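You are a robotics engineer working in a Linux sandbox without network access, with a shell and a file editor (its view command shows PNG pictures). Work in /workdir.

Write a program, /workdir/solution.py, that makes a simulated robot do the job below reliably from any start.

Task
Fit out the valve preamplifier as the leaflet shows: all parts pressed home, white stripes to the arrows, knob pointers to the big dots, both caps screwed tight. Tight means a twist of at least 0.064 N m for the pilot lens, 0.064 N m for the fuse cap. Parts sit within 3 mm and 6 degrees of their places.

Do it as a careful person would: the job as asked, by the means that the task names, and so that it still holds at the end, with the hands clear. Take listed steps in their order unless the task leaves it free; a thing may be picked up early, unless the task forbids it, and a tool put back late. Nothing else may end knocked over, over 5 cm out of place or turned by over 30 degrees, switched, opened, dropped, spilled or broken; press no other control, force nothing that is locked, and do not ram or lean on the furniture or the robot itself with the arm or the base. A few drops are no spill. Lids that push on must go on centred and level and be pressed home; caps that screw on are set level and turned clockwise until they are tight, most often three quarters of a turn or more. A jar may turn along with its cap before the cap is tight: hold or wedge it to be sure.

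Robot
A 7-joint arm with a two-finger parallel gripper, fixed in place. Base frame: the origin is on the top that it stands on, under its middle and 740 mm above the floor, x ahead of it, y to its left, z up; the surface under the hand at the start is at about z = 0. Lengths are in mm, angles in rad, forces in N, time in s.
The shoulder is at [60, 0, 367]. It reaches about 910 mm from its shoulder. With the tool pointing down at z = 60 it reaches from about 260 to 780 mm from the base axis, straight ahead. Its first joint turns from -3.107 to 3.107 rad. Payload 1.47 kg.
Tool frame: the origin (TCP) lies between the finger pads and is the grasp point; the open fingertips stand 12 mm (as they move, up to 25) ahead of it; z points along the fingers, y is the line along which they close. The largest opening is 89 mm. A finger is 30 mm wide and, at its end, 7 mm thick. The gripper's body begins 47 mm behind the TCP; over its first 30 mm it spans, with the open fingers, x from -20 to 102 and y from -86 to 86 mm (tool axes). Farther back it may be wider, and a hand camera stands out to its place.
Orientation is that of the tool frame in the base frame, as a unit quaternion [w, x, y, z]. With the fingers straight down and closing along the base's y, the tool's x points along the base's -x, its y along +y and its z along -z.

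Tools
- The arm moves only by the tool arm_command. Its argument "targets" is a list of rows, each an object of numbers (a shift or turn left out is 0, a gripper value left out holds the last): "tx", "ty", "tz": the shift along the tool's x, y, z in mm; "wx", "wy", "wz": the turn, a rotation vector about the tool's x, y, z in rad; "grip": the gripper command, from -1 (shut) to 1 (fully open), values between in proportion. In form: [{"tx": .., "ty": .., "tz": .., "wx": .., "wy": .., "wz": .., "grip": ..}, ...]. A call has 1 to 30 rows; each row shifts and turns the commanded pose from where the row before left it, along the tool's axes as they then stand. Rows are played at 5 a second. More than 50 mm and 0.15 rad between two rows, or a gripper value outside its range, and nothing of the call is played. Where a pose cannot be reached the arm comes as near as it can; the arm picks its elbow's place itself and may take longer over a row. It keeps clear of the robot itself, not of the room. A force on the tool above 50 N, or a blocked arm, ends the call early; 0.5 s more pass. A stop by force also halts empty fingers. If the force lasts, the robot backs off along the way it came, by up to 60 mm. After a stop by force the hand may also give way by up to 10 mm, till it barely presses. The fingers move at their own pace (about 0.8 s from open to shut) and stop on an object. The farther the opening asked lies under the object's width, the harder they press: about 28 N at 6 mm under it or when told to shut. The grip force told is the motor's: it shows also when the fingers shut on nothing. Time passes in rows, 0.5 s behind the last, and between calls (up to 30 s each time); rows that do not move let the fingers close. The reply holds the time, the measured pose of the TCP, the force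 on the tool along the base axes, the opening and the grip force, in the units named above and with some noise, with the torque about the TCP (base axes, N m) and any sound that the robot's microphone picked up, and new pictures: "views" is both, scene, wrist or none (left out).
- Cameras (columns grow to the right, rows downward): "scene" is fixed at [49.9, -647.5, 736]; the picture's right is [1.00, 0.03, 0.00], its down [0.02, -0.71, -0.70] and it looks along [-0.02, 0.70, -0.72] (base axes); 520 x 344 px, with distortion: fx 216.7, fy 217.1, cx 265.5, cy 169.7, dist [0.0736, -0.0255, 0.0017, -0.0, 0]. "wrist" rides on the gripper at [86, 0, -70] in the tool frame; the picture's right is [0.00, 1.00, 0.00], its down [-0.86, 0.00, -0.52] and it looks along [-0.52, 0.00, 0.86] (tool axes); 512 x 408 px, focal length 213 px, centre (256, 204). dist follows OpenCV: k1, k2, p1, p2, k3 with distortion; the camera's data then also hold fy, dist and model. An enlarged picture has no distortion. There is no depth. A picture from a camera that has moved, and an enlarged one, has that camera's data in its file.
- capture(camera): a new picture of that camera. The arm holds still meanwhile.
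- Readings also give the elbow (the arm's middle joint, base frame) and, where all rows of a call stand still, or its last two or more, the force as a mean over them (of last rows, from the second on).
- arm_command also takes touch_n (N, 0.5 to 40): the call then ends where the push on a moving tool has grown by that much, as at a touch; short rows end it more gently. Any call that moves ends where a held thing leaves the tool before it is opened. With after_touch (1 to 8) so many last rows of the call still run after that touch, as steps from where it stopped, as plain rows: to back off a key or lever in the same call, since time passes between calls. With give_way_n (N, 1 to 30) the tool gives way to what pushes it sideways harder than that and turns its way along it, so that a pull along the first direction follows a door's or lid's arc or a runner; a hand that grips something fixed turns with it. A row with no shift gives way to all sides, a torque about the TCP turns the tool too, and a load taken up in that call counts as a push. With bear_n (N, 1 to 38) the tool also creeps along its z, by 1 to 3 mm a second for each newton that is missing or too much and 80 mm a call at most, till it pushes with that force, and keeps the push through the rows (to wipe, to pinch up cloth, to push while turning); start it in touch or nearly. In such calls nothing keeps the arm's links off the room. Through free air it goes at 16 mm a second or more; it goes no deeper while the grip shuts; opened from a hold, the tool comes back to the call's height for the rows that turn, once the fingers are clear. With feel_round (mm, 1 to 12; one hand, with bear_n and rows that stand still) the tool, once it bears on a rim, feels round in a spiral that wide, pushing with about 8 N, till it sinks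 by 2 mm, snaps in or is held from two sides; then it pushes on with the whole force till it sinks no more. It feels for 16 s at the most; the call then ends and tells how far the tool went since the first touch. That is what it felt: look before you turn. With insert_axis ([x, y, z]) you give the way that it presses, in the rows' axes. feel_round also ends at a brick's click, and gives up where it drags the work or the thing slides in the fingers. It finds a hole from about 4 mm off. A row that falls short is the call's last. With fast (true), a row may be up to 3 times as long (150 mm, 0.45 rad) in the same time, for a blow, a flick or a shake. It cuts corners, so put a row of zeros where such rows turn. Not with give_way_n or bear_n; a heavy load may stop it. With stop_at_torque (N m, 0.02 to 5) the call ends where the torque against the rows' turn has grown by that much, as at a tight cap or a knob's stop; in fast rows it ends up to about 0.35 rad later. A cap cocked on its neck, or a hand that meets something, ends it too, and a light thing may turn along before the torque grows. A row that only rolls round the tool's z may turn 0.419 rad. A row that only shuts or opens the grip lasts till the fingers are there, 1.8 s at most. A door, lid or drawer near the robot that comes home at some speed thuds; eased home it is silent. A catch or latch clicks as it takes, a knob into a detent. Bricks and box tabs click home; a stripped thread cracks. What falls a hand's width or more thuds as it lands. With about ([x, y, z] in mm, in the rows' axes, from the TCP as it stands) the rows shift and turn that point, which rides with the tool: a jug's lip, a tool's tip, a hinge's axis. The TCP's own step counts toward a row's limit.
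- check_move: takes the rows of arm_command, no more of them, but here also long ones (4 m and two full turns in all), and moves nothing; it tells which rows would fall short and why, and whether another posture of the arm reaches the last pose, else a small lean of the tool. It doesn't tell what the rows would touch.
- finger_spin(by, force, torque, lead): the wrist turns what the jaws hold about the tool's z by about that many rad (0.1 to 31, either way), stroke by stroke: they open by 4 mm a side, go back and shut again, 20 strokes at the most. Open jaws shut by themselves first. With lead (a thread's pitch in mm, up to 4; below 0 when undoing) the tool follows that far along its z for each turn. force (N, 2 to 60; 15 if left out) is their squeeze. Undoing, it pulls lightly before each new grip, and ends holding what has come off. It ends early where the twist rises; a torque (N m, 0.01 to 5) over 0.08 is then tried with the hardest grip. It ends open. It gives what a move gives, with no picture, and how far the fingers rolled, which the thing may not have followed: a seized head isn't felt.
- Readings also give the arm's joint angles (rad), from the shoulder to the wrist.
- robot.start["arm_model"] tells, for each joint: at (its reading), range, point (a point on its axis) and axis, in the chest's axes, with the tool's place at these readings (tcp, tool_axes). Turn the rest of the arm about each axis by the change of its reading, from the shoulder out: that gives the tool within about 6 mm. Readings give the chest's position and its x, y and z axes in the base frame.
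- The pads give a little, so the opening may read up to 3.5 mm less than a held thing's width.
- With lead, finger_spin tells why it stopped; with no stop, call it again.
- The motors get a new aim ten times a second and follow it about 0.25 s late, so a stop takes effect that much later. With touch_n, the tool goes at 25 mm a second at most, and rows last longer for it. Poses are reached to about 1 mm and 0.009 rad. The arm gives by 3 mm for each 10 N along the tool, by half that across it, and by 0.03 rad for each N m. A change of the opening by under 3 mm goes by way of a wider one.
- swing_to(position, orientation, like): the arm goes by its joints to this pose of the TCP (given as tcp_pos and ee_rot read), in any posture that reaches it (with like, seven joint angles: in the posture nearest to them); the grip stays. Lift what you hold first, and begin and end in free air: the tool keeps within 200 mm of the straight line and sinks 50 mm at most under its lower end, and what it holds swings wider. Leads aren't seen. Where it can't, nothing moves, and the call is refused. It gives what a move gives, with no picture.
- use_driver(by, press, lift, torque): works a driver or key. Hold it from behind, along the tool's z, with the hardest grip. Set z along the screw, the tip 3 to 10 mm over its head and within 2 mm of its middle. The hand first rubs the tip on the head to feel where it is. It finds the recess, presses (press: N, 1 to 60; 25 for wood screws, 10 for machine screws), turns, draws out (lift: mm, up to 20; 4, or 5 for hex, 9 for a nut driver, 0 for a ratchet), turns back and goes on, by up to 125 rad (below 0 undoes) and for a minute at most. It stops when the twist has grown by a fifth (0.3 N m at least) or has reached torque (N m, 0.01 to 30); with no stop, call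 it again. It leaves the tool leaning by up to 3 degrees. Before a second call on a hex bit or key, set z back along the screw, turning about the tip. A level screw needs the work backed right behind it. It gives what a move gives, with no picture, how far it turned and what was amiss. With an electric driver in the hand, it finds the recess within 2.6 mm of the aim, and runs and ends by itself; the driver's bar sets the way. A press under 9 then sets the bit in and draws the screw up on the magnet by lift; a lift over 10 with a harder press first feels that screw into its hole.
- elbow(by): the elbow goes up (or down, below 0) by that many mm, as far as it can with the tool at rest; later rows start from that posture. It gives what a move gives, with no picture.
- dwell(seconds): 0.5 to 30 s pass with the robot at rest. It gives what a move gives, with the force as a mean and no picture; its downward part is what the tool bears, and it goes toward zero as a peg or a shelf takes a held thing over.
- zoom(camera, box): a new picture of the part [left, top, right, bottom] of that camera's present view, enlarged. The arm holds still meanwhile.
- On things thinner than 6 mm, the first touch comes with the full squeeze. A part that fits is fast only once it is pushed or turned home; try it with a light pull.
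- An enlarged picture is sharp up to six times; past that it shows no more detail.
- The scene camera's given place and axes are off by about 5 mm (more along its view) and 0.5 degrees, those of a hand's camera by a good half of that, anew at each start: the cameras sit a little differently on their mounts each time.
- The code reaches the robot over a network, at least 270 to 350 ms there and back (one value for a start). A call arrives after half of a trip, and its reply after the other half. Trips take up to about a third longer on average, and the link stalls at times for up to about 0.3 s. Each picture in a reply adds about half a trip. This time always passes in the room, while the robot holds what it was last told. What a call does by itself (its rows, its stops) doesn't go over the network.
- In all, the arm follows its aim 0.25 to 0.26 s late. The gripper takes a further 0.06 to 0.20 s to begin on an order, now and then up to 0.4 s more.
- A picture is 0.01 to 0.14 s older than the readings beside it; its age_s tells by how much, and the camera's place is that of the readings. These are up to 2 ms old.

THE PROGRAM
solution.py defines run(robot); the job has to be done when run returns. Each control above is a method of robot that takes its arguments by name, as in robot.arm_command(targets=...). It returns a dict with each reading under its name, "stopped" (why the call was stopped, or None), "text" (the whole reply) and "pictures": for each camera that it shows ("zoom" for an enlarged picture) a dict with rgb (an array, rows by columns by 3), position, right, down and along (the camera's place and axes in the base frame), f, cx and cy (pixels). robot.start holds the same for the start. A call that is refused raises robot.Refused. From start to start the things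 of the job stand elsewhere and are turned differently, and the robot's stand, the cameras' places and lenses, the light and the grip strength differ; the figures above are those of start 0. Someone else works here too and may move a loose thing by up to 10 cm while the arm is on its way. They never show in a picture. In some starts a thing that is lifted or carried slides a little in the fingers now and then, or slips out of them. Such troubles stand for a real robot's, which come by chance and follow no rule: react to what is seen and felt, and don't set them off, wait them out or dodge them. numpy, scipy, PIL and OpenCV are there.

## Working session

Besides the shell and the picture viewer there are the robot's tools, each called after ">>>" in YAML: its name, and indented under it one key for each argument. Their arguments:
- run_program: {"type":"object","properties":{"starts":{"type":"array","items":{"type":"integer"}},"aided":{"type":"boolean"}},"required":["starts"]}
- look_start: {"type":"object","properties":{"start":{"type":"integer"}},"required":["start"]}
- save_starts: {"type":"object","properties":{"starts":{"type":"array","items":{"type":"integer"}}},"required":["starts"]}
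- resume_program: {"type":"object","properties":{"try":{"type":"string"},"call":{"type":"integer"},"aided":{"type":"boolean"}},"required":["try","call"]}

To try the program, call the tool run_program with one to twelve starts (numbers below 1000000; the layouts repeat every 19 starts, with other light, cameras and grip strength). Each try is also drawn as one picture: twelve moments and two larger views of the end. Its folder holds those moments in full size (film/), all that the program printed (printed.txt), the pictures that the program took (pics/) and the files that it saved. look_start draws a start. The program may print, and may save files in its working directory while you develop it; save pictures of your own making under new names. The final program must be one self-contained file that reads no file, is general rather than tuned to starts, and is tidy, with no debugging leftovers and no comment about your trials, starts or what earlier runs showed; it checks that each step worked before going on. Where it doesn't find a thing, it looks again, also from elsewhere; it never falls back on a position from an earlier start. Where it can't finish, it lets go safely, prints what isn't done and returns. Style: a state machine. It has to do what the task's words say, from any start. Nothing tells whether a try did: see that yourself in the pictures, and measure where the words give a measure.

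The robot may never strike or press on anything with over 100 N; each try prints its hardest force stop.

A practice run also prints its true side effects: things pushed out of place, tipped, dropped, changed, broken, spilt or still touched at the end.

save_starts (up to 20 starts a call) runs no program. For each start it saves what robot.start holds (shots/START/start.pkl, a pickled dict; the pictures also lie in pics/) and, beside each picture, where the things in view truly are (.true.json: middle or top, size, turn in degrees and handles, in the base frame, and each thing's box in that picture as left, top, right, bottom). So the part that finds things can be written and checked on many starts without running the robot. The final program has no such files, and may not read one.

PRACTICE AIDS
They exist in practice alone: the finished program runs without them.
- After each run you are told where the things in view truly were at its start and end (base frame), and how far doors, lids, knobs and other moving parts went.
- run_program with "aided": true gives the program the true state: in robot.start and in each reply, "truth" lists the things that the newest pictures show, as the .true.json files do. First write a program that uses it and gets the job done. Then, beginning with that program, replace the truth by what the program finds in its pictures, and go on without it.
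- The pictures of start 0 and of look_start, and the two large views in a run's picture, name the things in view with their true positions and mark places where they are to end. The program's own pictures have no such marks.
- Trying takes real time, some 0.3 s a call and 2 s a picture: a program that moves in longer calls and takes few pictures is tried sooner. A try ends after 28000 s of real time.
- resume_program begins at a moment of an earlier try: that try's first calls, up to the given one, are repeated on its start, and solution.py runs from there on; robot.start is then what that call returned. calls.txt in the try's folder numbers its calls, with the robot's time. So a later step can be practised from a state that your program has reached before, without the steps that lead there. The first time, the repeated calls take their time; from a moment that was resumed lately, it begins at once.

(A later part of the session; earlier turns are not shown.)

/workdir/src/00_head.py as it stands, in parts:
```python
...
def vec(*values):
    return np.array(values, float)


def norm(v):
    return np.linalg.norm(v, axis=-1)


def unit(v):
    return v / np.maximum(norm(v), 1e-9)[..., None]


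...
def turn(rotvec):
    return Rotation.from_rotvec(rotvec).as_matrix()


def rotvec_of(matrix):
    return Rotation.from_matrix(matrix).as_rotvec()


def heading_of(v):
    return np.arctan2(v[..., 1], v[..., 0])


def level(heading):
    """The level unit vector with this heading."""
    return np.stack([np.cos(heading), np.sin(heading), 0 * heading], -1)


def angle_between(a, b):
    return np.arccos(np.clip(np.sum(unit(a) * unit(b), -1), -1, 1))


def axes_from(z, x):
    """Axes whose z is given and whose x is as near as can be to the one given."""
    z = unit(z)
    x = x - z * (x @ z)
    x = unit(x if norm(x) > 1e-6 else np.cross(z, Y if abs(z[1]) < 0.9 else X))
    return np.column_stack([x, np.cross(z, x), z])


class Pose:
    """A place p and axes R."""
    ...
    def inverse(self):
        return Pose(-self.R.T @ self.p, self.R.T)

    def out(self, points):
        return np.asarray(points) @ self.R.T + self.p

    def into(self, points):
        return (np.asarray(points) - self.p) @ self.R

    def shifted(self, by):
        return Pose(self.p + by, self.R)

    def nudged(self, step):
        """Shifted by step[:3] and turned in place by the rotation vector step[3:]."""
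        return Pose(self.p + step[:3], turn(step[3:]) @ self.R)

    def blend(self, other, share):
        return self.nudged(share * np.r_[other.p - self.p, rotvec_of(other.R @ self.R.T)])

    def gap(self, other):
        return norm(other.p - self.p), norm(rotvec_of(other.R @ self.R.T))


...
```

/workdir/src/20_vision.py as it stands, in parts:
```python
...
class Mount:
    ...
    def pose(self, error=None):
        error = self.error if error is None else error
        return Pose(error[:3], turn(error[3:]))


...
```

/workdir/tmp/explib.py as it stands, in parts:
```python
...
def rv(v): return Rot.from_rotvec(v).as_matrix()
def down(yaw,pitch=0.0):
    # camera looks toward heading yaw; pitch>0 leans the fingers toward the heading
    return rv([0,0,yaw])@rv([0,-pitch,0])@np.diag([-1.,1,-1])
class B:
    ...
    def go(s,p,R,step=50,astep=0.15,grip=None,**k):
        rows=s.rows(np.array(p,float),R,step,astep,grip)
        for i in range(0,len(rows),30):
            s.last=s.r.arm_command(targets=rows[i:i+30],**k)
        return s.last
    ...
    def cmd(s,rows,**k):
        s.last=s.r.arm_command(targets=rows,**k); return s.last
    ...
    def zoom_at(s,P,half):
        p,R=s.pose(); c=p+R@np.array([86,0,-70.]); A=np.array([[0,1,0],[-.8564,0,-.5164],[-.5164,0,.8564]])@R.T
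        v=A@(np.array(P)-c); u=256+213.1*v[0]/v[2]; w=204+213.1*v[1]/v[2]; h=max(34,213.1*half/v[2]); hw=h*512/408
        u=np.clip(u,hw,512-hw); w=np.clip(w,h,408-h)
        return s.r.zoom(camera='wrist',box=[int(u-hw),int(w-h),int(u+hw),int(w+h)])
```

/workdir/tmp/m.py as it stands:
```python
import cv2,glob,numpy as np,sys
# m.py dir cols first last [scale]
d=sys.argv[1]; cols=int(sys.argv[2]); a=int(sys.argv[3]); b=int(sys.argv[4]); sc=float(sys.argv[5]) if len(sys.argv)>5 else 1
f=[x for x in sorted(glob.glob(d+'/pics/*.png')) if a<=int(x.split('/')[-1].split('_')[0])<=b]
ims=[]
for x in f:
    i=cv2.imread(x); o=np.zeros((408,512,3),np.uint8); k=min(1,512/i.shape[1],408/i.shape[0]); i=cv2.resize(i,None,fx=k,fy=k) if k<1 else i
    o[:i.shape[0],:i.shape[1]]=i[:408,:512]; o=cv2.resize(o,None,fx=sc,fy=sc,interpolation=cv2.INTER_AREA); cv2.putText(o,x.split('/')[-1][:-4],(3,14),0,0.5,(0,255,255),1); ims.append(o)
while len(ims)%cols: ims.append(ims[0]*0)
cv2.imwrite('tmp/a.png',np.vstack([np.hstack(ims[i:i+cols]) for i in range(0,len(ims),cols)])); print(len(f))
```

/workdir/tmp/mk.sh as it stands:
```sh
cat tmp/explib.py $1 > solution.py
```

```bash
cd /workdir && cat > tmp/e2.py <<'E'
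def run(robot):
    b=B(robot); r=np.radians
    def rel(p,R):
        h=np.degrees(np.arctan2(R[0,1],-R[1,1])+np.pi); a=np.degrees(np.arctan2(p[1],p[0]-60)); return (h-a)%360,a
    def travel(p,R,z=300):
        p=np.array(p,float); p0,R0=b.pose()
        b.go([p0[0],p0[1],max(z,p0[2])],R0)
        r0,a0=rel(p0,R0); r1,a1=rel(p,R)
        m=(p0+p)/2; m[2]=z; b.go(m,down(r((r0+r1+a0+a1)/2))); b.go([p[0],p[1],z],R); b.go(p,R)
        if 'out of reach' in b.last['text']: print('short',p)
    def show(tag=''):
        L=b.last; print(tag,L['t'],L['tcp_pos'],L['ft_force'],L['moment'],L['width'],L['grip_force'],L['stopped'],[l for l in L['text'].split('\n')[8:] if not l.startswith(('chest','elbow','joint'))])
    def g(w): return w/44.4-1
    def hand(ahead=25,half=45):
        p,R=b.pose(); b.zoom_at(p+R@[0,0,ahead],half)
    def pick(tag,p,R,w):
        p=np.array(p,float); travel(p+[0,0,70],R); b.cmd([dict(grip=g(w))]); b.go(p,R,step=15); show(tag+' at'); b.cmd([dict(grip=-1)]); show(tag+' shut'); b.go(p+[0,0,120],R,step=25); show(tag+' up'); hand()
    def push(tag,p,R,above,w,n=22,step=1.0):
        p=np.array(p,float); travel(p+[0,0,above+30],R); b.go(p+[0,0,above],R,step=10); show(tag+' over'); hand()
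        d=R.T@[0,0,-step]
        for i in range(n):
            b.cmd([dict(tx=d[0],ty=d[1],tz=d[2])]*2,touch_n=20); show(' %s %.1f'%(tag,b.last['tcp_pos'][2]-p[2]))
            if b.last['ft_force'][2]>18: break
        hand()
        if w: b.cmd([dict(grip=g(w))]); q,_=b.pose(); b.go(q-R[:,2]*60,R,step=20); show(tag+' left'); hand(80)
    def C(x,y,z): return np.array([487.45-x,-177.45-y,z])
    F=r(-90)
    # lying tall valve
    a=np.array([np.cos(r(157)),np.sin(r(157)),0]); tip=np.array([502,-334,18.4])-53*a
    R=down(r(157+180),r(45))
    R=R@rv([0,0,np.pi]) if R[2,0]<0 else R
    print(R)
    pick('tall',tip+72*a+[0,0,12.5],R,52)
    P=np.column_stack([np.cross(-np.array([0,0,1.]),a),-np.array([0,0,1.]),a])
    S=np.diag([-1.,-1,1]); R2=S@P.T@R; off=S@P.T@(72*a+[0,0,12.5])
    push('tall',C(-60,69,56)+off,R2,18,50)
    # short valve
    pick('short',[692,94,69.5],down(r(151+90)),46)
    push('short',C(0,5,56+69.5),down(F),18,42)
    # shield
    pick('shield',[358,-334,84.5],down(r(90)),54)
    push('shield',C(0,5,55+84.5),down(F),90,54,n=30,step=2)
    # knob
    pick('knob',[359,-23,31],down(r(63+90)),40)
    push('knob',C(27,-67,58+31),down(-F),16,34)
    # bulb
    pick('bulb',[201.8,-291.7,42],down(r(90)),30)
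    push('bulb',C(-135,-67,56+42),down(F),18,24)
    # fuse
    pick('fuse',[274,33,47],down(r(180)),24)
    push('fuse',C(135,-67,56+47),down(F),24,20)
    # lens
    pick('lens',[266,-159,30],down(r(180)),40)
    push('lens',C(-135,-67,55+30),down(F),34,0,n=22)
    b.cmd([dict(tz=-3)]); show('eased')
    for i in range(8):
        b.cmd([dict(wz=0.2,tz=0.05)]*3,stop_at_torque=0.1); show('turn')
        if i==2:
            b.last=robot.finger_spin(by=3,lead=1.5,torque=0.1,force=20); print(b.last['text']); break
    for i in range(2):
        b.last=robot.finger_spin(by=6,lead=1.5,torque=0.1,force=20); print(b.last['text']); hand()
    q,R=b.pose(); b.go(q+[0,0,60],R); hand(80)
    pick('cap',[265.7,-311.8,31],down(r(90)),40)
    push('cap',C(135,-67,55+31),down(F),34,0,n=22)
    b.cmd([dict(tz=-3)]); show('eased')
    for i in range(3):
        b.last=robot.finger_spin(by=6,lead=1.5,torque=0.1,force=20); print(b.last['text']); hand()
    q,R=b.pose(); b.go(q+[0,0,60],R); hand(80)
E
sh tmp/mk.sh tmp/e2.py
```

```text
(no output)
```

>>> run_program:
  starts: [3]

```text
start 3: the program ran to its end; ended at 546 s after 295 calls; force stops 1, the hardest at 50 N; side effects: none; picture: runs/011_start3/film.png
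truly, at the start (base frame, mm): preamplifier chassis middle [488.0, -177.0, 56.0], turned 180.0 degrees; cartridge fuse middle [274.0, 33.0, 16.0], turned -7.0 degrees; short glass valve middle [802.0, 8.0, 39.0], turned -166.0 degrees; short glass valve middle [692.0, 94.0, 39.0], turned 151.0 degrees; short glass valve middle [830.0, -249.0, 45.0], turned -17.0 degrees; tall glass valve middle [806.0, -339.0, 19.0], turned 100.0 degrees; tall glass valve middle [502.0, -334.0, 19.0], turned 67.0 degrees; rectifier glass valve middle [877.0, -42.0, 47.0], turned -114.0 degrees; input transformer middle [611.0, -337.0, 35.0], turned 133.0 degrees; output transformer middle [621.0, 75.0, 35.0], turned -109.0 degrees; valve shield middle [222.0, -235.0, 43.0], turned -164.0 degrees; valve shield middle [358.0, -334.0, 43.0], turned -142.0 degrees; valve shield middle [228.0, -465.0, 43.0], turned -89.0 degrees; pointer knob middle [165.0, -77.0, 10.0], turned 57.0 degrees; pointer knob middle [359.0, -23.0, 10.0], turned 63.0 degrees; pointer knob middle [493.0, 49.0, 10.0], turned -137.0 degrees
truly, at the end (base frame, mm): preamplifier chassis middle [483.0, -174.0, 56.0], turned -180.0 degrees; short glass valve middle [802.0, 8.0, 39.0], turned -166.0 degrees; short glass valve middle [830.0, -249.0, 45.0], turned -17.0 degrees; tall glass valve middle [806.0, -339.0, 19.0], turned 100.0 degrees; tall glass valve middle [500.0, -338.0, 18.0], turned 67.0 degrees; rectifier glass valve middle [877.0, -42.0, 47.0], turned -114.0 degrees; input transformer middle [611.0, -337.0, 35.0], turned 133.0 degrees; output transformer middle [621.0, 75.0, 35.0], turned -109.0 degrees; valve shield middle [222.0, -235.0, 43.0], turned -164.0 degrees; valve shield middle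 [483.0, -180.0, 97.0], turned 39.0 degrees; valve shield middle [228.0, -465.0, 43.0], turned -89.0 degrees; pointer knob middle [165.0, -77.0, 10.0], turned 57.0 degrees; pointer knob middle [456.0, -108.0, 66.0], turned 0.0 degrees; pointer knob middle [493.0, 49.0, 10.0], turned -137.0 degrees; pointer knob middle [44.0, -236.0, 10.0], turned 35.0 degrees; pilot lens middle [618.0, -107.0, 74.0], turned -83.0 degrees
 22.3 470.8 [351.8, -109.3, 108.3] [-0.3, -0.4, -0.3] [-0.01, 0.0, -0.05] 22.4 27.9 None ['stops so far: 1, the hardest at 50 N']
 cap 20.2 472.1 [351.9, -108.8, 106.2] [0.1, -0.4, -0.6] [-0.02, -0.04, 0.01] 22.4 27.6 None ['stops so far: 1, the hardest at 50 N']
 cap 19.2 473.4 [352.0, -109.3, 105.2] [-0.6, -1.2, -0.5] [0.02, 0.02, 0.03] 22.4 28.2 None ['stops so far: 1, the hardest at 50 N']
 cap 16.6 474.9 [352.1, -109.6, 102.6] [-0.1, 0.1, 1.0] [-0.05, -0.02, -0.01] 22.4 27.7 None ['stops so far: 1, the hardest at 50 N']
 cap 14.7 476.2 [352.5, -110.0, 100.7] [1.1, -1.8, 0.7] [-0.08, -0.04, -0.01] 22.4 27.1 None ['stops so far: 1, the hardest at 50 N']
 cap 13.8 477.4 [352.8, -110.4, 99.8] [-4.2, -2.2, 8.3] [0.01, -0.02, 0.0] 22.4 28.2 None ['stops so far: 1, the hardest at 50 N']
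 cap 13.4 478.8 [352.9, -110.3, 99.4] [-8.0, -0.7, 21.3] [-0.07, 0.14, 0.0] 22.4 27.7 None ['stops so far: 1, the hardest at 50 N']
eased 480.5 [352.8, -110.3, 99.4] [-3.0, -2.3, 5.5] [-0.1, 0.03, -0.01] 22.4 27.4 None ['stops so far: 1, the hardest at 50 N']
t: 510.1
tcp_pos: [347.7, -108.8, 89.5]
ee_rot: [-0.001, 0.598, 0.802, 0.003]
ft_force: [-1.2, 0.8, 0.1]
mean force: [-0.08, -0.03, -0.05]
moment: [0.04, 0.02, -0.02]
width: 33.9
grip_force: 0.0
joint angles: [1.234, -0.646, -1.841, 2.709, -1.248, 0.651, -1.356]
elbow: [46.7, -196.3, 592.0]
chest position: [-0.1, 0.0, 366.8]
chest axes: [[1.0, 0.0, 0.0], [0.0, 1.0, 0.0], [0.0, 0.0, 1.0]]
stops so far: 1, the hardest at 50 N
fingers rolled: 6.004
strokes: 5
t: 530.0
tcp_pos: [347.7, -107.3, 88.0]
ee_rot: [-0.002, 0.878, -0.479, 0.001]
ft_force: [-0.1, -0.4, -0.3]
mean force: [0.05, -0.52, -0.43]
moment: [0.02, 0.01, 0.01]
width: 33.9
grip_force: 0.2
joint angles: [1.506, -0.309, -2.063, 2.763, -0.88, 0.349, 1.269]
elbow: [102.0, -115.1, 643.2]
chest position: [-0.1, 0.0, 366.8]
chest axes: [[1.0, 0.0, 0.0], [0.0, 1.0, 0.0], [0.0, 0.0, 1.0]]
stops so far: 1, the hardest at 50 N
fingers rolled: 6.004
strokes: 3
t: 542.9
tcp_pos: [347.5, -107.5, 87.7]
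ee_rot: [-0.001, 0.765, -0.644, 0.0]
ft_force: [-0.2, -0.3, -0.1]
mean force: [-0.1, -0.23, -0.17]
moment: [-0.04, 0.01, 0.03]
width: 33.9
grip_force: 0.0
joint angles: [1.583, -0.267, -2.124, 2.773, -0.792, 0.318, 1.611]
elbow: [107.8, -102.2, 643.9]
chest position: [-0.1, 0.0, 366.8]
chest axes: [[1.0, 0.0, 0.0], [0.0, 1.0, 0.0], [0.0, 0.0, 1.0]]
stops so far: 1, the hardest at 50 N
fingers rolled: 0.209
strokes: 2
stopped: the twist at the wrist rose to the torque asked for
```

```bash
cd /workdir && grep -v -E '^(chest|elbow|joint|stops|mean|ee_rot)' runs/011_start3/printed.txt | sed "s/'stops so far: 1, the hardest at 50 N'//; s/ None//; s/\[\]//" | awk '{ if ($0 ~ /^ [a-z]/) { split($0,a,"["); split(a[3],f,/[], ]+/); if ((f[1]^2+f[2]^2+f[3]^2)<9 && $0 !~ /heard/) next }; print }' | cut -c1-230 | head -120; python3 tmp/m.py runs/011_start3 6 1 999 0.6
```

```text
[[ 6.50895224e-01 -3.90731128e-01  6.50895224e-01]
 [-2.76288631e-01 -9.20504853e-01 -2.76288631e-01]
 [ 7.07106781e-01  8.65956056e-17 -7.07106781e-01]]
tall at 12.7 [485.2, -330.6, 58.8] [0.1, -0.2, -0.2] [0.02, 0.03, -0.03] 52.0 0.2 stopped in row 5: the force on the tool passed its limit at 50 N (the readings are from after the stop); the commanded pose is now the measured one 
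tall shut 14.6 [485.5, -332.4, 64.3] [-1.5, 0.7, 9.3] [-0.02, 0.01, 0.03] 0.0 22.1 
tall up 16.0 [485.0, -330.2, 82.2] [0.1, 0.2, -0.6] [-0.02, -0.02, -0.01] 0.0 22.9 stopped in row 3: the held thing left the tool; the commanded pose is now the measured one [, 'stopped in row 3: the held thing left the tool; the 
tall over 27.4 [546.2, -233.8, 146.4] [-0.4, -0.6, -0.9] [0.01, 0.02, -0.01] 0.0 22.7 
tall left 61.1 [545.7, -190.8, 144.0] [-0.1, 0.7, 0.8] [0.03, 0.0, 0.0] 50.4 0.1 
short at 72.5 [691.6, 94.7, 70.5] [-0.2, -0.3, -0.1] [0.0, -0.02, 0.0] 46.6 0.0 
short shut 74.2 [691.3, 94.6, 70.6] [-0.7, -0.1, 1.0] [0.01, 0.0, -0.01] 28.4 27.8 
short up 76.1 [691.6, 93.9, 189.2] [-0.7, 0.4, -0.3] [-0.01, 0.0, -0.01] 28.4 27.8 
short over 85.2 [487.3, -182.4, 143.5] [-0.1, 0.1, -0.3] [0.01, 0.0, 0.03] 28.4 27.8 
 short 1.2 97.6 [488.0, -182.7, 126.7] [4.1, -0.2, 2.3] [0.03, 0.12, -0.02] 27.9 27.7 ['heard: snap', ]
 short 1.1 98.9 [488.1, -182.7, 126.6] [0.7, 0.6, 6.4] [0.06, 0.16, 0.02] 27.9 28.2 
 short 1.1 100.2 [488.1, -182.7, 126.6] [-2.3, 1.2, 11.1] [0.06, 0.19, 0.02] 27.9 28.4 
 short 1.1 101.6 [488.2, -182.7, 126.6] [-3.0, 1.9, 16.0] [0.1, 0.21, 0.01] 27.9 27.8 
 short 1.1 102.8 [488.2, -182.7, 126.6] [-6.5, 4.1, 20.7] [0.11, 0.3, -0.02] 27.9 28.0 
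short left 107.0 [486.3, -182.8, 177.4] [0.3, 1.2, -1.1] [0.01, 0.01, 0.02] 41.7 0.1 
shield at 120.0 [357.6, -334.0, 83.7] [-0.2, 0.2, 0.0] [-0.02, -0.02, -0.01] 53.4 0.2 
shield shut 121.6 [358.1, -334.5, 84.1] [-1.2, -0.5, -0.3] [0.04, 0.0, 0.02] 38.4 27.9 
shield up 123.5 [357.4, -333.3, 206.1] [0.1, 0.1, -1.1] [0.02, 0.01, -0.01] 38.4 28.3 
shield over 134.5 [488.0, -182.4, 229.1] [0.3, -0.9, 0.1] [-0.03, 0.01, -0.03] 38.4 27.9 
 shield -1.4 165.4 [488.0, -182.1, 138.1] [1.0, -0.3, 0.5] [0.01, 0.1, -0.03] 38.4 28.0 ['heard: snap', ]
 shield -1.4 166.7 [488.2, -182.1, 138.1] [-4.4, 1.5, 11.9] [0.02, 0.24, 0.02] 38.4 27.7 
 shield -1.4 168.0 [488.2, -182.1, 138.1] [-7.4, 3.9, 18.2] [0.06, 0.29, 0.01] 38.4 28.6 
shield left 172.3 [487.5, -180.7, 189.3] [-0.5, 0.4, -0.7] [0.04, 0.01, -0.01] 53.8 0.1 
knob at 184.1 [358.7, -23.5, 31.6] [0.1, 0.5, -0.4] [0.01, -0.01, 0.01] 39.7 0.1 
knob shut 185.6 [358.3, -23.5, 31.5] [-0.4, -1.1, -0.8] [0.01, 0.03, -0.04] 21.9 27.7 
knob up 187.5 [359.4, -22.6, 150.4] [-0.2, -0.2, 0.1] [0.03, -0.02, -0.03] 21.9 28.3 
knob over 196.7 [460.2, -111.3, 104.9] [0.5, -0.1, 0.2] [0.0, -0.02, 0.01] 21.9 28.1 
 knob 7.9 202.5 [460.6, -110.5, 96.9] [2.3, 3.1, 1.5] [0.09, -0.09, 0.0] 21.9 27.5 
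 knob 6.3 203.8 [460.6, -110.5, 95.3] [3.0, 2.0, 1.0] [0.06, -0.08, -0.01] 21.9 27.7 
 knob 4.4 205.1 [460.7, -110.6, 93.4] [1.7, 3.1, 1.5] [0.06, -0.08, -0.02] 21.9 27.9 
 knob 2.8 206.4 [460.7, -110.4, 91.8] [2.6, 4.0, 0.8] [0.08, -0.09, -0.02] 21.9 28.1 
 knob 0.7 207.7 [460.6, -110.7, 89.7] [2.8, 2.3, 0.9] [0.07, -0.05, -0.03] 21.9 28.4 
 knob -1.3 209.0 [461.0, -110.4, 87.7] [3.4, 3.6, 2.0] [0.02, -0.05, -0.02] 21.9 27.6 ['heard: snap', ]
 knob -1.3 210.3 [461.0, -110.4, 87.7] [-0.2, 3.1, 8.6] [0.13, 0.04, 0.08] 21.9 28.3 
 knob -1.3 211.7 [461.0, -110.4, 87.7] [-2.6, 4.8, 13.7] [0.11, 0.06, -0.01] 21.9 28.2 
 knob -1.4 212.9 [461.0, -110.4, 87.6] [-3.7, 7.1, 17.7] [0.09, 0.07, -0.05] 21.9 28.0 
 knob -1.7 214.2 [461.1, -110.5, 87.3] [-4.8, 5.1, 19.5] [0.11, 0.1, -0.02] 21.9 27.8 
knob left 218.6 [459.8, -111.5, 139.0] [-0.7, 0.4, 0.2] [0.02, 0.03, 0.02] 33.7 0.0 
bulb at 230.3 [202.0, -291.4, 41.0] [-1.3, -0.4, 0.0] [0.01, -0.03, 0.02] 30.0 0.0 
bulb shut 231.8 [202.4, -291.6, 41.2] [-0.4, 1.0, -0.8] [-0.01, 0.0, 0.04] 11.0 28.3 
bulb up 233.8 [202.4, -292.7, 162.3] [-0.5, -0.7, 0.4] [0.03, -0.03, 0.02] 11.0 28.0 
bulb over 245.8 [622.0, -111.0, 116.6] [-0.2, -0.9, 0.6] [-0.01, 0.0, 0.02] 11.0 27.7 
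 bulb 10.6 253.0 [623.4, -111.3, 108.6] [-0.9, -0.6, 3.2] [-0.03, 0.02, 0.01] 11.0 27.5 
 bulb 10.3 254.2 [623.9, -111.6, 108.3] [-0.2, 0.7, 5.8] [-0.08, 0.03, -0.02] 11.0 27.8 
 bulb 10.1 255.5 [624.7, -111.8, 108.1] [-1.1, 1.3, 10.2] [0.0, 0.06, -0.03] 11.0 28.5 
 bulb 10.0 256.8 [625.1, -112.0, 108.0] [-1.4, -0.1, 11.4] [-0.06, 0.09, 0.0] 11.0 28.2 
 bulb 10.1 258.2 [625.9, -112.5, 108.1] [-3.1, -0.6, 15.2] [-0.02, 0.12, 0.0] 11.0 27.7 
 bulb 10.1 259.5 [626.4, -113.0, 108.1] [-2.9, 0.0, 18.5] [-0.12, 0.17, -0.01] 11.0 28.3 
bulb left 263.8 [623.2, -112.3, 157.3] [0.3, 0.3, -0.2] [-0.01, 0.0, 0.03] 24.0 0.1 
fuse at 276.8 [274.6, 33.9, 46.5] [0.1, 0.1, 0.9] [-0.02, 0.0, 0.0] 24.0 0.0 
fuse shut 278.3 [274.3, 33.5, 46.3] [0.3, 0.2, -0.1] [0.0, -0.04, -0.01] 6.1 27.5 
fuse up 280.4 [273.2, 32.9, 165.8] [0.5, -0.4, 0.6] [0.01, 0.01, -0.01] 6.1 26.6 
fuse over 290.1 [352.1, -109.4, 125.3] [0.1, -0.7, 0.6] [-0.05, -0.02, -0.01] 6.1 27.0 
 fuse -2.8 307.9 [352.3, -109.6, 100.2] [-1.1, -0.2, 3.6] [-0.01, 0.06, 0.03] 6.1 27.5 
 fuse -2.8 309.2 [353.5, -109.9, 100.2] [-3.8, 1.6, 14.0] [0.09, 0.16, -0.04] 6.1 27.1 
 fuse -3.0 310.5 [353.9, -110.2, 100.0] [-5.3, 2.5, 21.3] [0.09, 0.2, -0.04] 6.1 27.2 
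fuse left 315.1 [352.1, -109.5, 155.6] [1.4, -0.3, -0.5] [0.02, -0.02, -0.03] 19.7 0.1 
lens at 326.5 [265.6, -159.0, 29.6] [0.4, 0.3, 0.0] [-0.02, 0.02, -0.02] 39.9 0.2 
lens shut 328.0 [265.3, -159.1, 29.9] [0.9, -0.4, 0.0] [-0.02, -0.01, -0.01] 24.5 27.8 
lens up 330.2 [265.7, -158.4, 150.0] [-0.2, 0.0, -0.3] [0.02, -0.01, 0.02] 24.5 28.0 
lens over 340.3 [622.1, -109.9, 118.5] [0.2, -0.6, 0.7] [0.0, -0.04, 0.02] 24.5 28.0 
 lens 11.6 356.9 [622.6, -110.7, 96.6] [-2.4, -2.1, 6.8] [-0.11, 0.07, -0.01] 24.5 28.2 
 lens 10.9 358.1 [622.8, -111.1, 95.9] [-3.5, -1.7, 7.7] [-0.1, 0.1, -0.04] 24.5 28.1 
 lens 5.8 359.5 [622.7, -111.9, 90.8] [-0.3, -3.1, 2.5] [-0.04, 0.01, 0.03] 24.5 27.7 
 lens 5.8 360.7 [622.7, -111.8, 90.8] [-2.5, -1.8, 7.1] [0.0, 0.08, 0.04] 24.5 27.6 
 lens 5.8 362.1 [622.7, -111.8, 90.8] [-3.9, -2.6, 8.6] [-0.02, 0.1, 0.04] 24.5 28.2 
 lens 5.8 363.4 [622.7, -111.8, 90.8] [-6.0, -1.4, 12.9] [-0.01, 0.1, 0.03] 24.5 28.1 
 lens 5.7 364.8 [622.8, -111.8, 90.7] [-8.7, -2.0, 16.7] [0.03, 0.24, 0.01] 24.5 28.0 
 lens 5.7 366.1 [622.8, -111.8, 90.7] [-9.9, -0.8, 20.3] [0.03, 0.3, 0.01] 24.5 27.9 
eased 367.9 [622.8, -111.8, 90.7] [-6.7, -1.6, 14.6] [0.0, 0.22, 0.05] 24.5 28.1 
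turn 369.4 [621.9, -111.6, 90.2] [-13.2, 0.2, 19.7] [0.01, 0.09, 0.0] 24.5 28.0 
turn 370.9 [621.4, -110.8, 90.5] [-11.6, 0.8, 18.4] [0.0, 0.09, 0.02] 24.5 27.7 
turn 372.6 [621.1, -109.9, 90.1] [-11.6, 2.5, 18.4] [-0.07, 0.06, -0.01] 24.5 27.4 
t: 381.0
tcp_pos: [626.9, -111.1, 84.1]
ft_force: [0.2, -1.0, 5.3]
moment: [-0.05, -0.04, 0.02]
width: 38.0
grip_force: 0.6
fingers rolled: 3.002
strokes: 2
t: 409.2
tcp_pos: [621.3, -110.0, 88.8]
ft_force: [-0.6, -0.8, -0.1]
moment: [-0.04, 0.01, 0.01]
width: 37.2
grip_force: 0.1
fingers rolled: 6.004
strokes: 3
t: 432.6
tcp_pos: [622.3, -109.5, 88.5]
ft_force: [-0.9, 0.4, -0.6]
moment: [0.01, -0.02, -0.03]
width: 36.9
grip_force: 0.0
fingers rolled: 1.466
strokes: 3
stopped: the twist at the wrist rose to the torque asked for
cap at 446.4 [266.0, -311.1, 30.4] [0.7, -0.9, 0.0] [0.01, 0.05, 0.0] 40.2 0.1 
cap shut 448.1 [265.4, -310.7, 30.7] [-0.7, 0.3, 0.2] [0.02, 0.02, 0.01] 22.4 28.4 
cap up 450.1 [265.0, -312.4, 150.5] [0.2, 0.4, 0.1] [0.01, -0.01, 0.02] 22.4 27.4 
cap over 462.2 [352.0, -109.7, 119.8] [0.6, -0.1, 0.3] [-0.01, -0.01, 0.0] 22.4 28.0 
 cap 13.8 477.4 [352.8, -110.4, 99.8] [-4.2, -2.2, 8.3] [0.01, -0.02, 0.0] 22.4 28.2 
 cap 13.4 478.8 [352.9, -110.3, 99.4] [-8.0, -0.7, 21.3] [-0.07, 0.14, 0.0] 22.4 27.7 
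eased 480.5 [352.8, -110.3, 99.4] [-3.0, -2.3, 5.5] [-0.1, 0.03, -0.01] 22.4 27.4 
t: 510.1
tcp_pos: [347.7, -108.8, 89.5]
ft_force: [-1.2, 0.8, 0.1]
moment: [0.04, 0.02, -0.02]
width: 33.9
grip_force: 0.0
fingers rolled: 6.004
strokes: 5
t: 530.0
tcp_pos: [347.7, -107.3, 88.0]
ft_force: [-0.1, -0.4, -0.3]
moment: [0.02, 0.01, 0.01]
37
```

View /workdir/tmp/a.png

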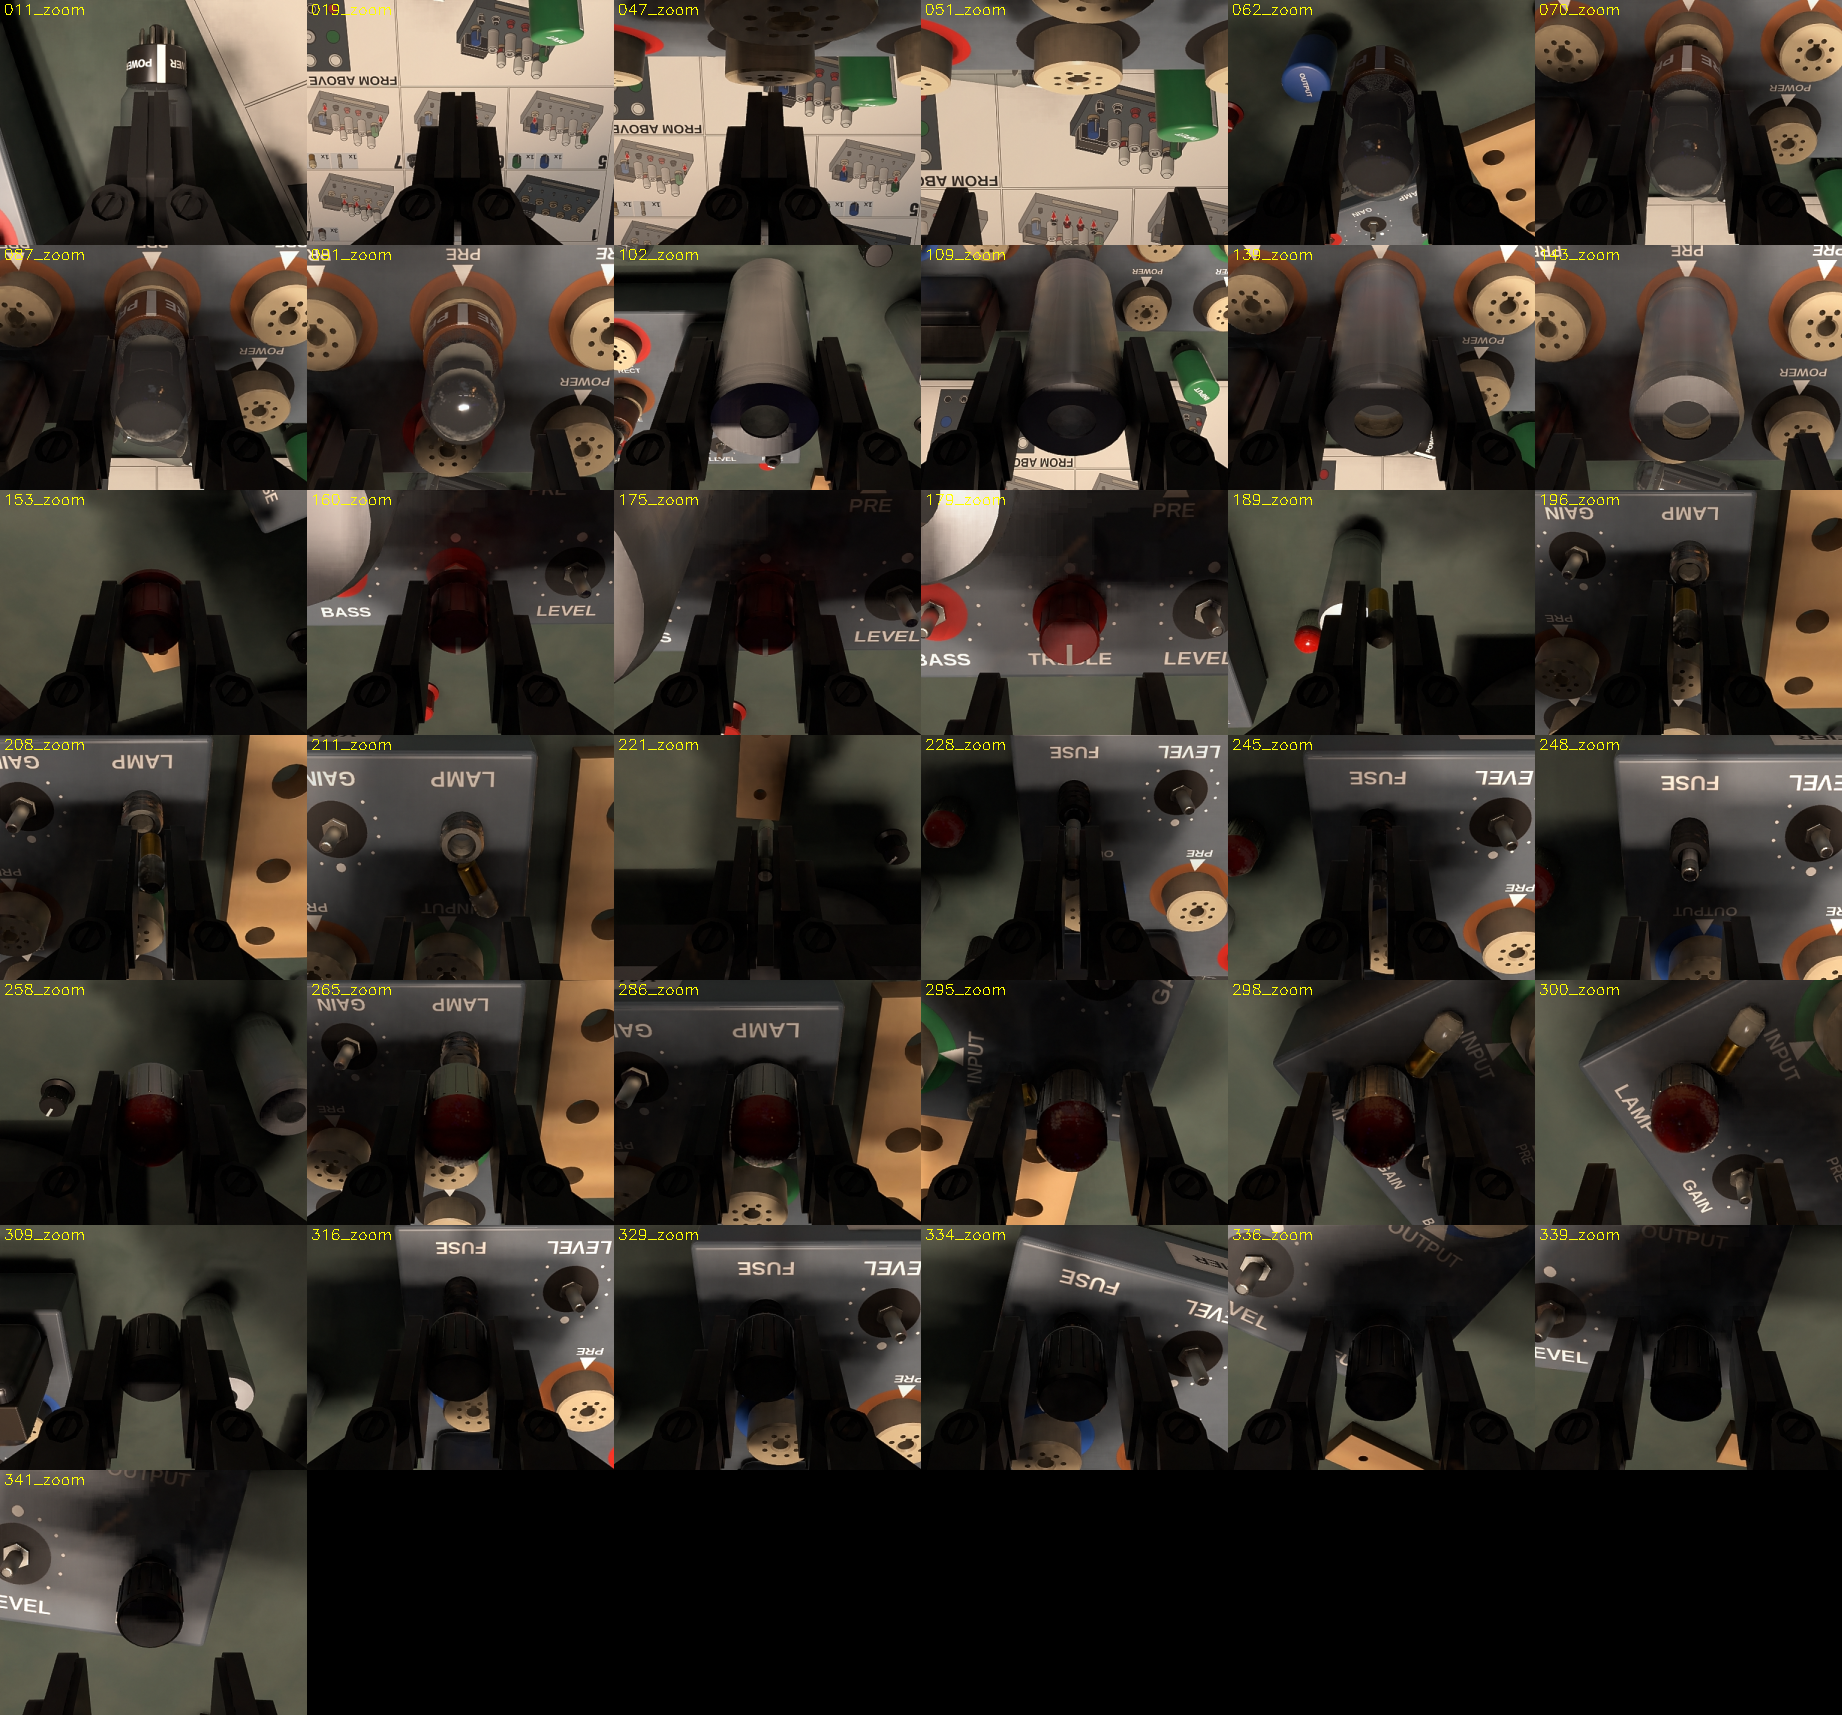

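```bash
cd /workdir
cat > src/10_arm.py <<'E'


# ----------------------------------------------------------------------- arm

SHOULDER = vec(60, 0, 367)
FULL_OPENING = 88.8
LENS_PLACE = vec(86, 0, -70)
LENS_AXES = np.array([[0, 1, 0], [-0.8564, 0, -0.5164], [-0.5164, 0, 0.8564]]).T
LENS_PITCH = 0.543


def pointing(heading, pitch=0.0):
    """Tool axes with the camera looking toward the heading and the fingers leaning that way."""
    return turn(Z * heading) @ turn(-Y * pitch) @ np.diag([-1.0, 1, -1])


def bearing(p):
    return heading_of(p - SHOULDER)


def wrist_parts(pose):
    """The tool's axes as a roll round the vertical and a lean, both counted from its bearing."""
    axes = turn(-Z * bearing(pose.p)) @ pose.R
    lean = unit(np.cross(-Z, axes[:, 2])) * angle_between(-Z, axes[:, 2])
    return heading_of(-(turn(-lean) @ axes)[:, 0]) % (2 * np.pi), lean


def reach_margin(pose):
    """How much farther the arm could stretch at this pose."""
    back = SHOULDER - pose.p + 247 * pose.R[:, 2]
    along = back @ pose.R[:, 2]
    return 648.8 - np.hypot(along, np.sqrt(max(back @ back - along ** 2, 0)) - 76)


def arc(start, goal):
    """Poses along a swing round the base on which the wrist keeps off its end stop."""
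    def spread(pose):
        roll, lean = wrist_parts(pose)
        return np.r_[norm((pose.p - SHOULDER)[:2]), bearing(pose.p), pose.p[2], roll, lean]

    first, last = spread(start), spread(goal)
    change = np.abs(last - first)
    count = int(max(norm(change[[0, 2]]) + change[1] * max(first[0], last[0]), 150 * change[3], 300 * norm(change[4:])) / 45) + 1
    poses = []
    for radius, side, z, roll, *lean in np.linspace(first, last, count + 1)[1:]:
        poses.append(Pose(SHOULDER * vec(1, 1, 0) + radius * level(side) + z * Z,
                          turn(Z * side) @ turn(lean) @ pointing(roll)))
    return poses


class Arm:
    """Moves the tool and keeps track of where it has been told to be."""

    def __init__(self, robot):
        self.robot = robot
        self.reply = robot.start
        self.aim = self.pose
        self.heard = ""

    @property
    def pose(self):
        w, x, y, z = self.reply["ee_rot"]
        return Pose(self.reply["tcp_pos"], Rotation.from_quat([x, y, z, w]).as_matrix())

    @property
    def force(self):
        return np.array(self.reply["ft_force"], float)

    @property
    def width(self):
        return float(self.reply["width"])

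    @property
    def stopped(self):
        return self.reply["stopped"]

    def take(self, reply):
        self.reply = reply
        self.heard += " ".join(line for line in reply["text"].splitlines() if line.startswith("heard"))
        return reply

    def rows(self, poses, step=48.0, roll=0.145):
        """The rows that lead in straight legs through these poses."""
        rows, at = [], self.aim
        for goal in poses:
            shift, angle = at.gap(goal)
            count = max(int(np.ceil(max(shift / step, angle / roll))), 1)
            for here in [at.blend(goal, (k + 1) / count) for k in range(count)]:
                move = at.inverse() @ here
                rows.append(dict(zip(("tx", "ty", "tz", "wx", "wy", "wz"), map(float, np.r_[move.p, rotvec_of(move.R)]))))
                at = here
        return rows

    def follow(self, poses, step=48.0, roll=0.145, opening=None, **options):
        """Goes through these poses; tells whether nothing stopped it."""
        rows = self.rows(poses, step, roll)
        if opening is not None:
            rows[0]["grip"] = float(np.clip(2 * opening / FULL_OPENING - 1, -1, 1))
        for first in range(0, len(rows), 30):
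            self.take(self.robot.arm_command(targets=rows[first:first + 30], **options))
            if self.stopped or "out of reach" in self.reply["text"]:
                self.aim = self.pose
                return False
        self.aim = poses[-1]
        return True

    def grip(self, opening):
        return self.follow([self.aim], opening=opening)

    def can_follow(self, poses):
        rows = self.rows(poses, 400.0, 1.0)
        return all("every row is in reach" in self.robot.check_move(targets=rows[:30])["text"] for _ in rows[:1])
E
cat > tmp/exp2.py <<'E'


class B(Arm):
    def travel(b,goal,z=300):
        a=b.aim; up=Pose([a.p[0],a.p[1],max(z,a.p[2])],a.R); over=Pose([goal.p[0],goal.p[1],max(z,goal.p[2])],goal.R)
        if not b.follow([up]+arc(up,over)+[goal],roll=0.44,step=140,fast=True) : print('travel stop',b.reply['text'].split('\n')[8:])
    def show(b,tag=''):
        L=b.reply; print(tag,L['t'],L['tcp_pos'],'d',np.round(b.pose.p-b.aim.p,1),L['ft_force'],L['moment'],L['width'],[l for l in L['text'].split('\n')[7:] if not l.startswith(('chest','elbow','joint','stops so','grip_f','mean'))])
    def zoom_at(b,P,half):
        t=b.pose; v=Pose(t.out(LENS_PLACE),t.R@LENS_AXES).into(P); u=256+213.1*v[0]/v[2]; w=204+213.1*v[1]/v[2]; h=max(34,213.1*half/v[2]); hw=h*512/408
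        u=np.clip(u,hw,512-hw); w=np.clip(w,h,408-h)
        return b.robot.zoom(camera='wrist',box=[int(u-hw),int(w-h),int(u+hw),int(w+h)])
    def hand(b,ahead=25,half=45): b.zoom_at(b.pose.out(Z*ahead),half)
    def pick(b,tag,g,w):
        b.travel(g.shifted(Z*70)); b.grip(w); b.follow([g],15,touch_n=15); b.grip(0); b.show(tag+' shut'); held=b.pose; b.follow([g.shifted(Z*120)],25); b.show(tag+' up'); return held
def C(x,y,z): return vec(487.45-x,-177.45-y,z)
E
cat > tmp/mk.sh <<'E'
cd /workdir; cat src/00_head.py src/10_arm.py tmp/exp2.py $1 > solution.py
E
cat > tmp/e3.py <<'E'
import time
def run(robot):
    b=B(robot); r=np.radians; t0=time.time()
    S=robot.start['pictures']['scene']; c=np.array(S['position']); al=np.array(S['along']); ri=np.array(S['right']); dn=np.array(S['down'])
    print(c,al,ri)
    P=vec(330,-250,400)
    d=unit(P-c); h=heading_of(d); e=np.arcsin(-d[2])
    def szoom(P,half):
        v=np.array([ri,dn,al])@(P-c); u=S['cx']+S['f']*v[0]/v[2]; w=S['cy']+S['f']*v[1]/v[2]; k=S['f']*half/v[2]
        robot.zoom(camera='scene',box=[int(u-k*1.5),int(w-k),int(u+k*1.5),int(w+k)])
    for hh,w in ((90,50),(90,12),(180,50),(180,12),(270,50),(135,50)):
        zt=unit(np.cross(d,np.cross(d,Z))); R=axes_from(zt,-d); R=turn(zt*-r(hh))@R
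        b.follow(arc(b.aim,Pose(P,R)),opening=w); b.show('pose'); print(b.reply['ee_rot'])
        szoom(b.pose.out(-Z*90),130)
    print('real',time.time()-t0)
    F=r(-90)
    b.follow(arc(b.aim,Pose([500,0,300],pointing(r(240)))))
    b.pick('short',Pose([692,94,69.5],pointing(r(151+90))),46)
    def press(tag,g,**k):
        b.follow([g.shifted(Z*18)],10); b.show(tag+' over')
        b.follow([g.shifted(-Z*4)],3,touch_n=10); b.show(tag+' touch'); b.hand()
    for yaw,off in ((25,0),(12,0),(0,3.5),(0,2.2),(7,0)):
        g=Pose(C(off,5,56+69.5),pointing(F+r(yaw)))
        if yaw==25: b.travel(g.shifted(Z*40))
        press('yaw %d off %.1f'%(yaw,off),g)
        if 'snap' in b.heard:
            b.heard=''
            for k in range(12):
                b.follow([b.aim.shifted(Z*1.5)]); b.show('  pull')
                if b.pose.p[2]>g.p[2]+4: break
    g=Pose(C(0,5,56+69.5),pointing(F)); press('right',g); b.grip(44); b.follow([g.shifted(Z*100)])
    print('real',time.time()-t0)
    b.pick('bulb',Pose([201.8,-291.7,42],pointing(r(90))),30)
    g=Pose(C(-135,-67,56+42),pointing(F)); b.travel(g.shifted(Z*30)); b.hand(35,25)
    b.follow([g.shifted(Z*17)],10); b.show('over');  b.hand(35,25); b.follow([g.shifted(-Z*6)],2,touch_n=4); b.show('bulb touch');  b.hand(35,25)
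    b.follow([b.aim]*3,bear_n=12,feel_round=4); b.aim=b.pose; b.show('felt'); b.hand(35,25)
    b.grip(24); b.follow([g.shifted(Z*60)]); b.hand(85,25)
    b.pick('fuse',Pose([274,33,50.5],pointing(r(180))),24)
    g=Pose(C(135,-67,54+50.5),pointing(F)); b.travel(g.shifted(Z*40)); b.follow([g.shifted(Z*25)],10); b.hand(35,25)
    b.follow([g.shifted(-Z*4)],2,touch_n=4); b.show('fuse touch')
    b.follow([b.aim]*3,bear_n=12,feel_round=4); b.aim=b.pose; b.show('felt'); b.grip(20); b.follow([g.shifted(Z*20)]); b.grip(0); b.follow([g.shifted(-Z*3)],2,touch_n=12); b.show('top')
    b.follow([g.shifted(Z*60)],opening=40); b.hand(85,25)
    b.pick('knob',Pose([359,-23,31],pointing(r(63+90))),40)
    g=Pose(C(27,-67,56.5+31),pointing(F)); b.travel(g.shifted(Z*40)); press('knob',g)
    for k in range(3): b.follow([b.aim.nudged(vec(0,0,0,0,0,0.1))],stop_at_torque=0.15); b.show('twist')
    b.hand(35,25)
    for k in range(10):
        b.follow([b.aim.shifted(Z*1.5)]); b.show('  pull')
        if b.pose.p[2]>g.p[2]+4: break
    press('knob',g); b.grip(36); b.follow([g.shifted(Z*60)]); b.hand(85,25)
    print('real',time.time()-t0)
E
sh tmp/mk.sh tmp/e3.py
```

```text
(no output)
```

>>> run_program:
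  starts: [3]

```text
start 3: the program ran to its end; ended at 199 s after 108 calls; force stops 1, the hardest at 50 N; side effects: none; picture: runs/012_start3/film.png
truly, at the start (base frame, mm): preamplifier chassis middle [488.0, -177.0, 56.0], turned 180.0 degrees; cartridge fuse middle [274.0, 33.0, 16.0], turned -7.0 degrees; short glass valve middle [802.0, 8.0, 39.0], turned -166.0 degrees; short glass valve middle [692.0, 94.0, 39.0], turned 151.0 degrees; short glass valve middle [830.0, -249.0, 45.0], turned -17.0 degrees; tall glass valve middle [806.0, -339.0, 19.0], turned 100.0 degrees; tall glass valve middle [502.0, -334.0, 19.0], turned 67.0 degrees; rectifier glass valve middle [877.0, -42.0, 47.0], turned -114.0 degrees; input transformer middle [611.0, -337.0, 35.0], turned 133.0 degrees; output transformer middle [621.0, 75.0, 35.0], turned -109.0 degrees; valve shield middle [222.0, -235.0, 43.0], turned -164.0 degrees; valve shield middle [358.0, -334.0, 43.0], turned -142.0 degrees; valve shield middle [228.0, -465.0, 43.0], turned -89.0 degrees; pointer knob middle [165.0, -77.0, 10.0], turned 57.0 degrees; pointer knob middle [359.0, -23.0, 10.0], turned 63.0 degrees; pointer knob middle [493.0, 49.0, 10.0], turned -137.0 degrees
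truly, at the end (base frame, mm): preamplifier chassis middle [488.0, -176.0, 56.0], turned 180.0 degrees; cartridge fuse middle [352.0, -111.0, 70.0], turned 86.0 degrees; short glass valve middle [802.0, 8.0, 39.0], turned -166.0 degrees; short glass valve middle [488.0, -182.0, 95.0], turned -179.0 degrees; short glass valve middle [830.0, -249.0, 45.0], turned -17.0 degrees; tall glass valve middle [806.0, -339.0, 19.0], turned 100.0 degrees; tall glass valve middle [502.0, -334.0, 19.0], turned 67.0 degrees; rectifier glass valve middle [877.0, -42.0, 47.0], turned -114.0 degrees; input transformer middle [611.0, -337.0, 35.0], turned 133.0 degrees; output transformer middle [621.0, 75.0, 35.0], turned -109.0 degrees; valve shield middle [222.0, -235.0, 43.0], turned -164.0 degrees; valve shield middle [358.0, -334.0, 43.0], turned -142.0 degrees; valve shield middle [228.0, -465.0, 43.0], turned -89.0 degrees; pointer knob middle [165.0, -77.0, 10.0], turned 57.0 degrees; pointer knob middle [455.0, -91.0, 66.0], turned -179.0 degrees; pointer knob middle [493.0, 49.0, 10.0], turned -137.0 degrees
6] 10.7 ['the tool went since the first touch: [0.4, 1.5, -13.3]', 'heard: snap', 'stopped in row 3: it sank and bears again, or is held from two sides; the commanded pose is now the measured one']
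fuse shut 134.5 [274.7, 33.2, 51.0] d [0.7 0.2 0.5] [-0.7, -0.5, 1.0] [0.02, 0.0, 0.02] 6.5 []
fuse up 136.4 [274.7, 33.8, 170.8] d [0.7 0.8 0.3] [0.0, -0.4, 0.8] [0.0, -0.01, 0.01] 6.5 []
fuse touch 143.7 [353.2, -110.8, 123.2] d [0. 0. 0.] [-0.6, 0.0, 0.7] [-0.01, -0.03, 0.01] 6.5 ["stopped in row 5: the force on the tool changed by as much as was asked; the commanded pose now lies on the row's line, as far along as the tool got"]
felt 159.4 [352.5, -110.1, 99.2] d [0. 0. 0.] [-1.3, 0.8, 3.0] [-0.03, 0.01, -0.02] 6.5 ['the tool went since the first touch: [-1.4, 1.1, -5.6]', 'stopped in row 3: the force on the tool passed its limit at 50 N (the readings are from after the stop); the commanded pose is now the measured one']
top 166.3 [353.8, -110.9, 110.3] d [0. 0. 0.] [-0.2, 0.1, 1.2] [0.0, 0.04, -0.01] 0.1 ["stopped in row 10: the force on the tool changed by as much as was asked; the commanded pose now lies on the row's line, as far along as the tool got"]
knob shut 178.1 [357.5, -22.1, 31.2] d [-1.5  0.9  0.2] [-0.8, -0.4, -0.3] [0.02, 0.01, 0.02] 22.1 []
knob up 180.0 [356.6, -22.5, 151.6] d [-2.4  0.5  0.6] [0.2, -0.7, 0.1] [0.01, -0.03, -0.01] 22.1 []
knob over 185.0 [458.6, -110.3, 105.1] d [-1.8  0.1 -0.4] [-0.5, -0.5, -0.1] [0.01, -0.02, 0.01] 22.1 []
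knob touch 186.8 [459.1, -110.5, 101.6] d [0. 0. 0.] [0.1, -0.7, 0.7] [-0.02, 0.02, -0.01] 22.1 ["stopped in row 4: the force on the tool changed by as much as was asked; the commanded pose now lies on the row's line, as far along as the tool got"]
twist 188.4 [459.0, -110.1, 101.6] d [-0.1  0.4  0. ] [1.0, -0.2, 0.4] [-0.01, 0.01, -0.03] 22.1 []
twist 189.5 [459.1, -110.0, 101.6] d [0.  0.5 0. ] [-0.3, 0.8, -0.1] [0.03, 0.01, -0.01] 22.1 []
twist 190.8 [459.0, -110.4, 101.6] d [-0.1  0.1  0. ] [-0.1, 0.7, 0.0] [0.01, -0.02, -0.01] 22.1 []
  pull 192.5 [459.3, -110.1, 102.3] d [ 0.2  0.4 -0.8] [-0.3, 0.3, -0.3] [0.01, 0.0, 0.01] 22.1 []
knob over 193.9 [460.7, -109.9, 104.8] d [ 0.2  0.5 -0.7] [0.2, 1.0, 0.3] [-0.02, 0.04, 0.0] 22.1 []
knob touch 195.7 [460.6, -110.2, 101.1] d [0. 0. 0.] [-0.3, -0.9, 1.4] [-0.02, 0.0, -0.02] 22.1 ["stopped in row 4: the force on the tool changed by as much as was asked; the commanded pose now lies on the row's line, as far along as the tool got"]
real 224.52998447418213
```

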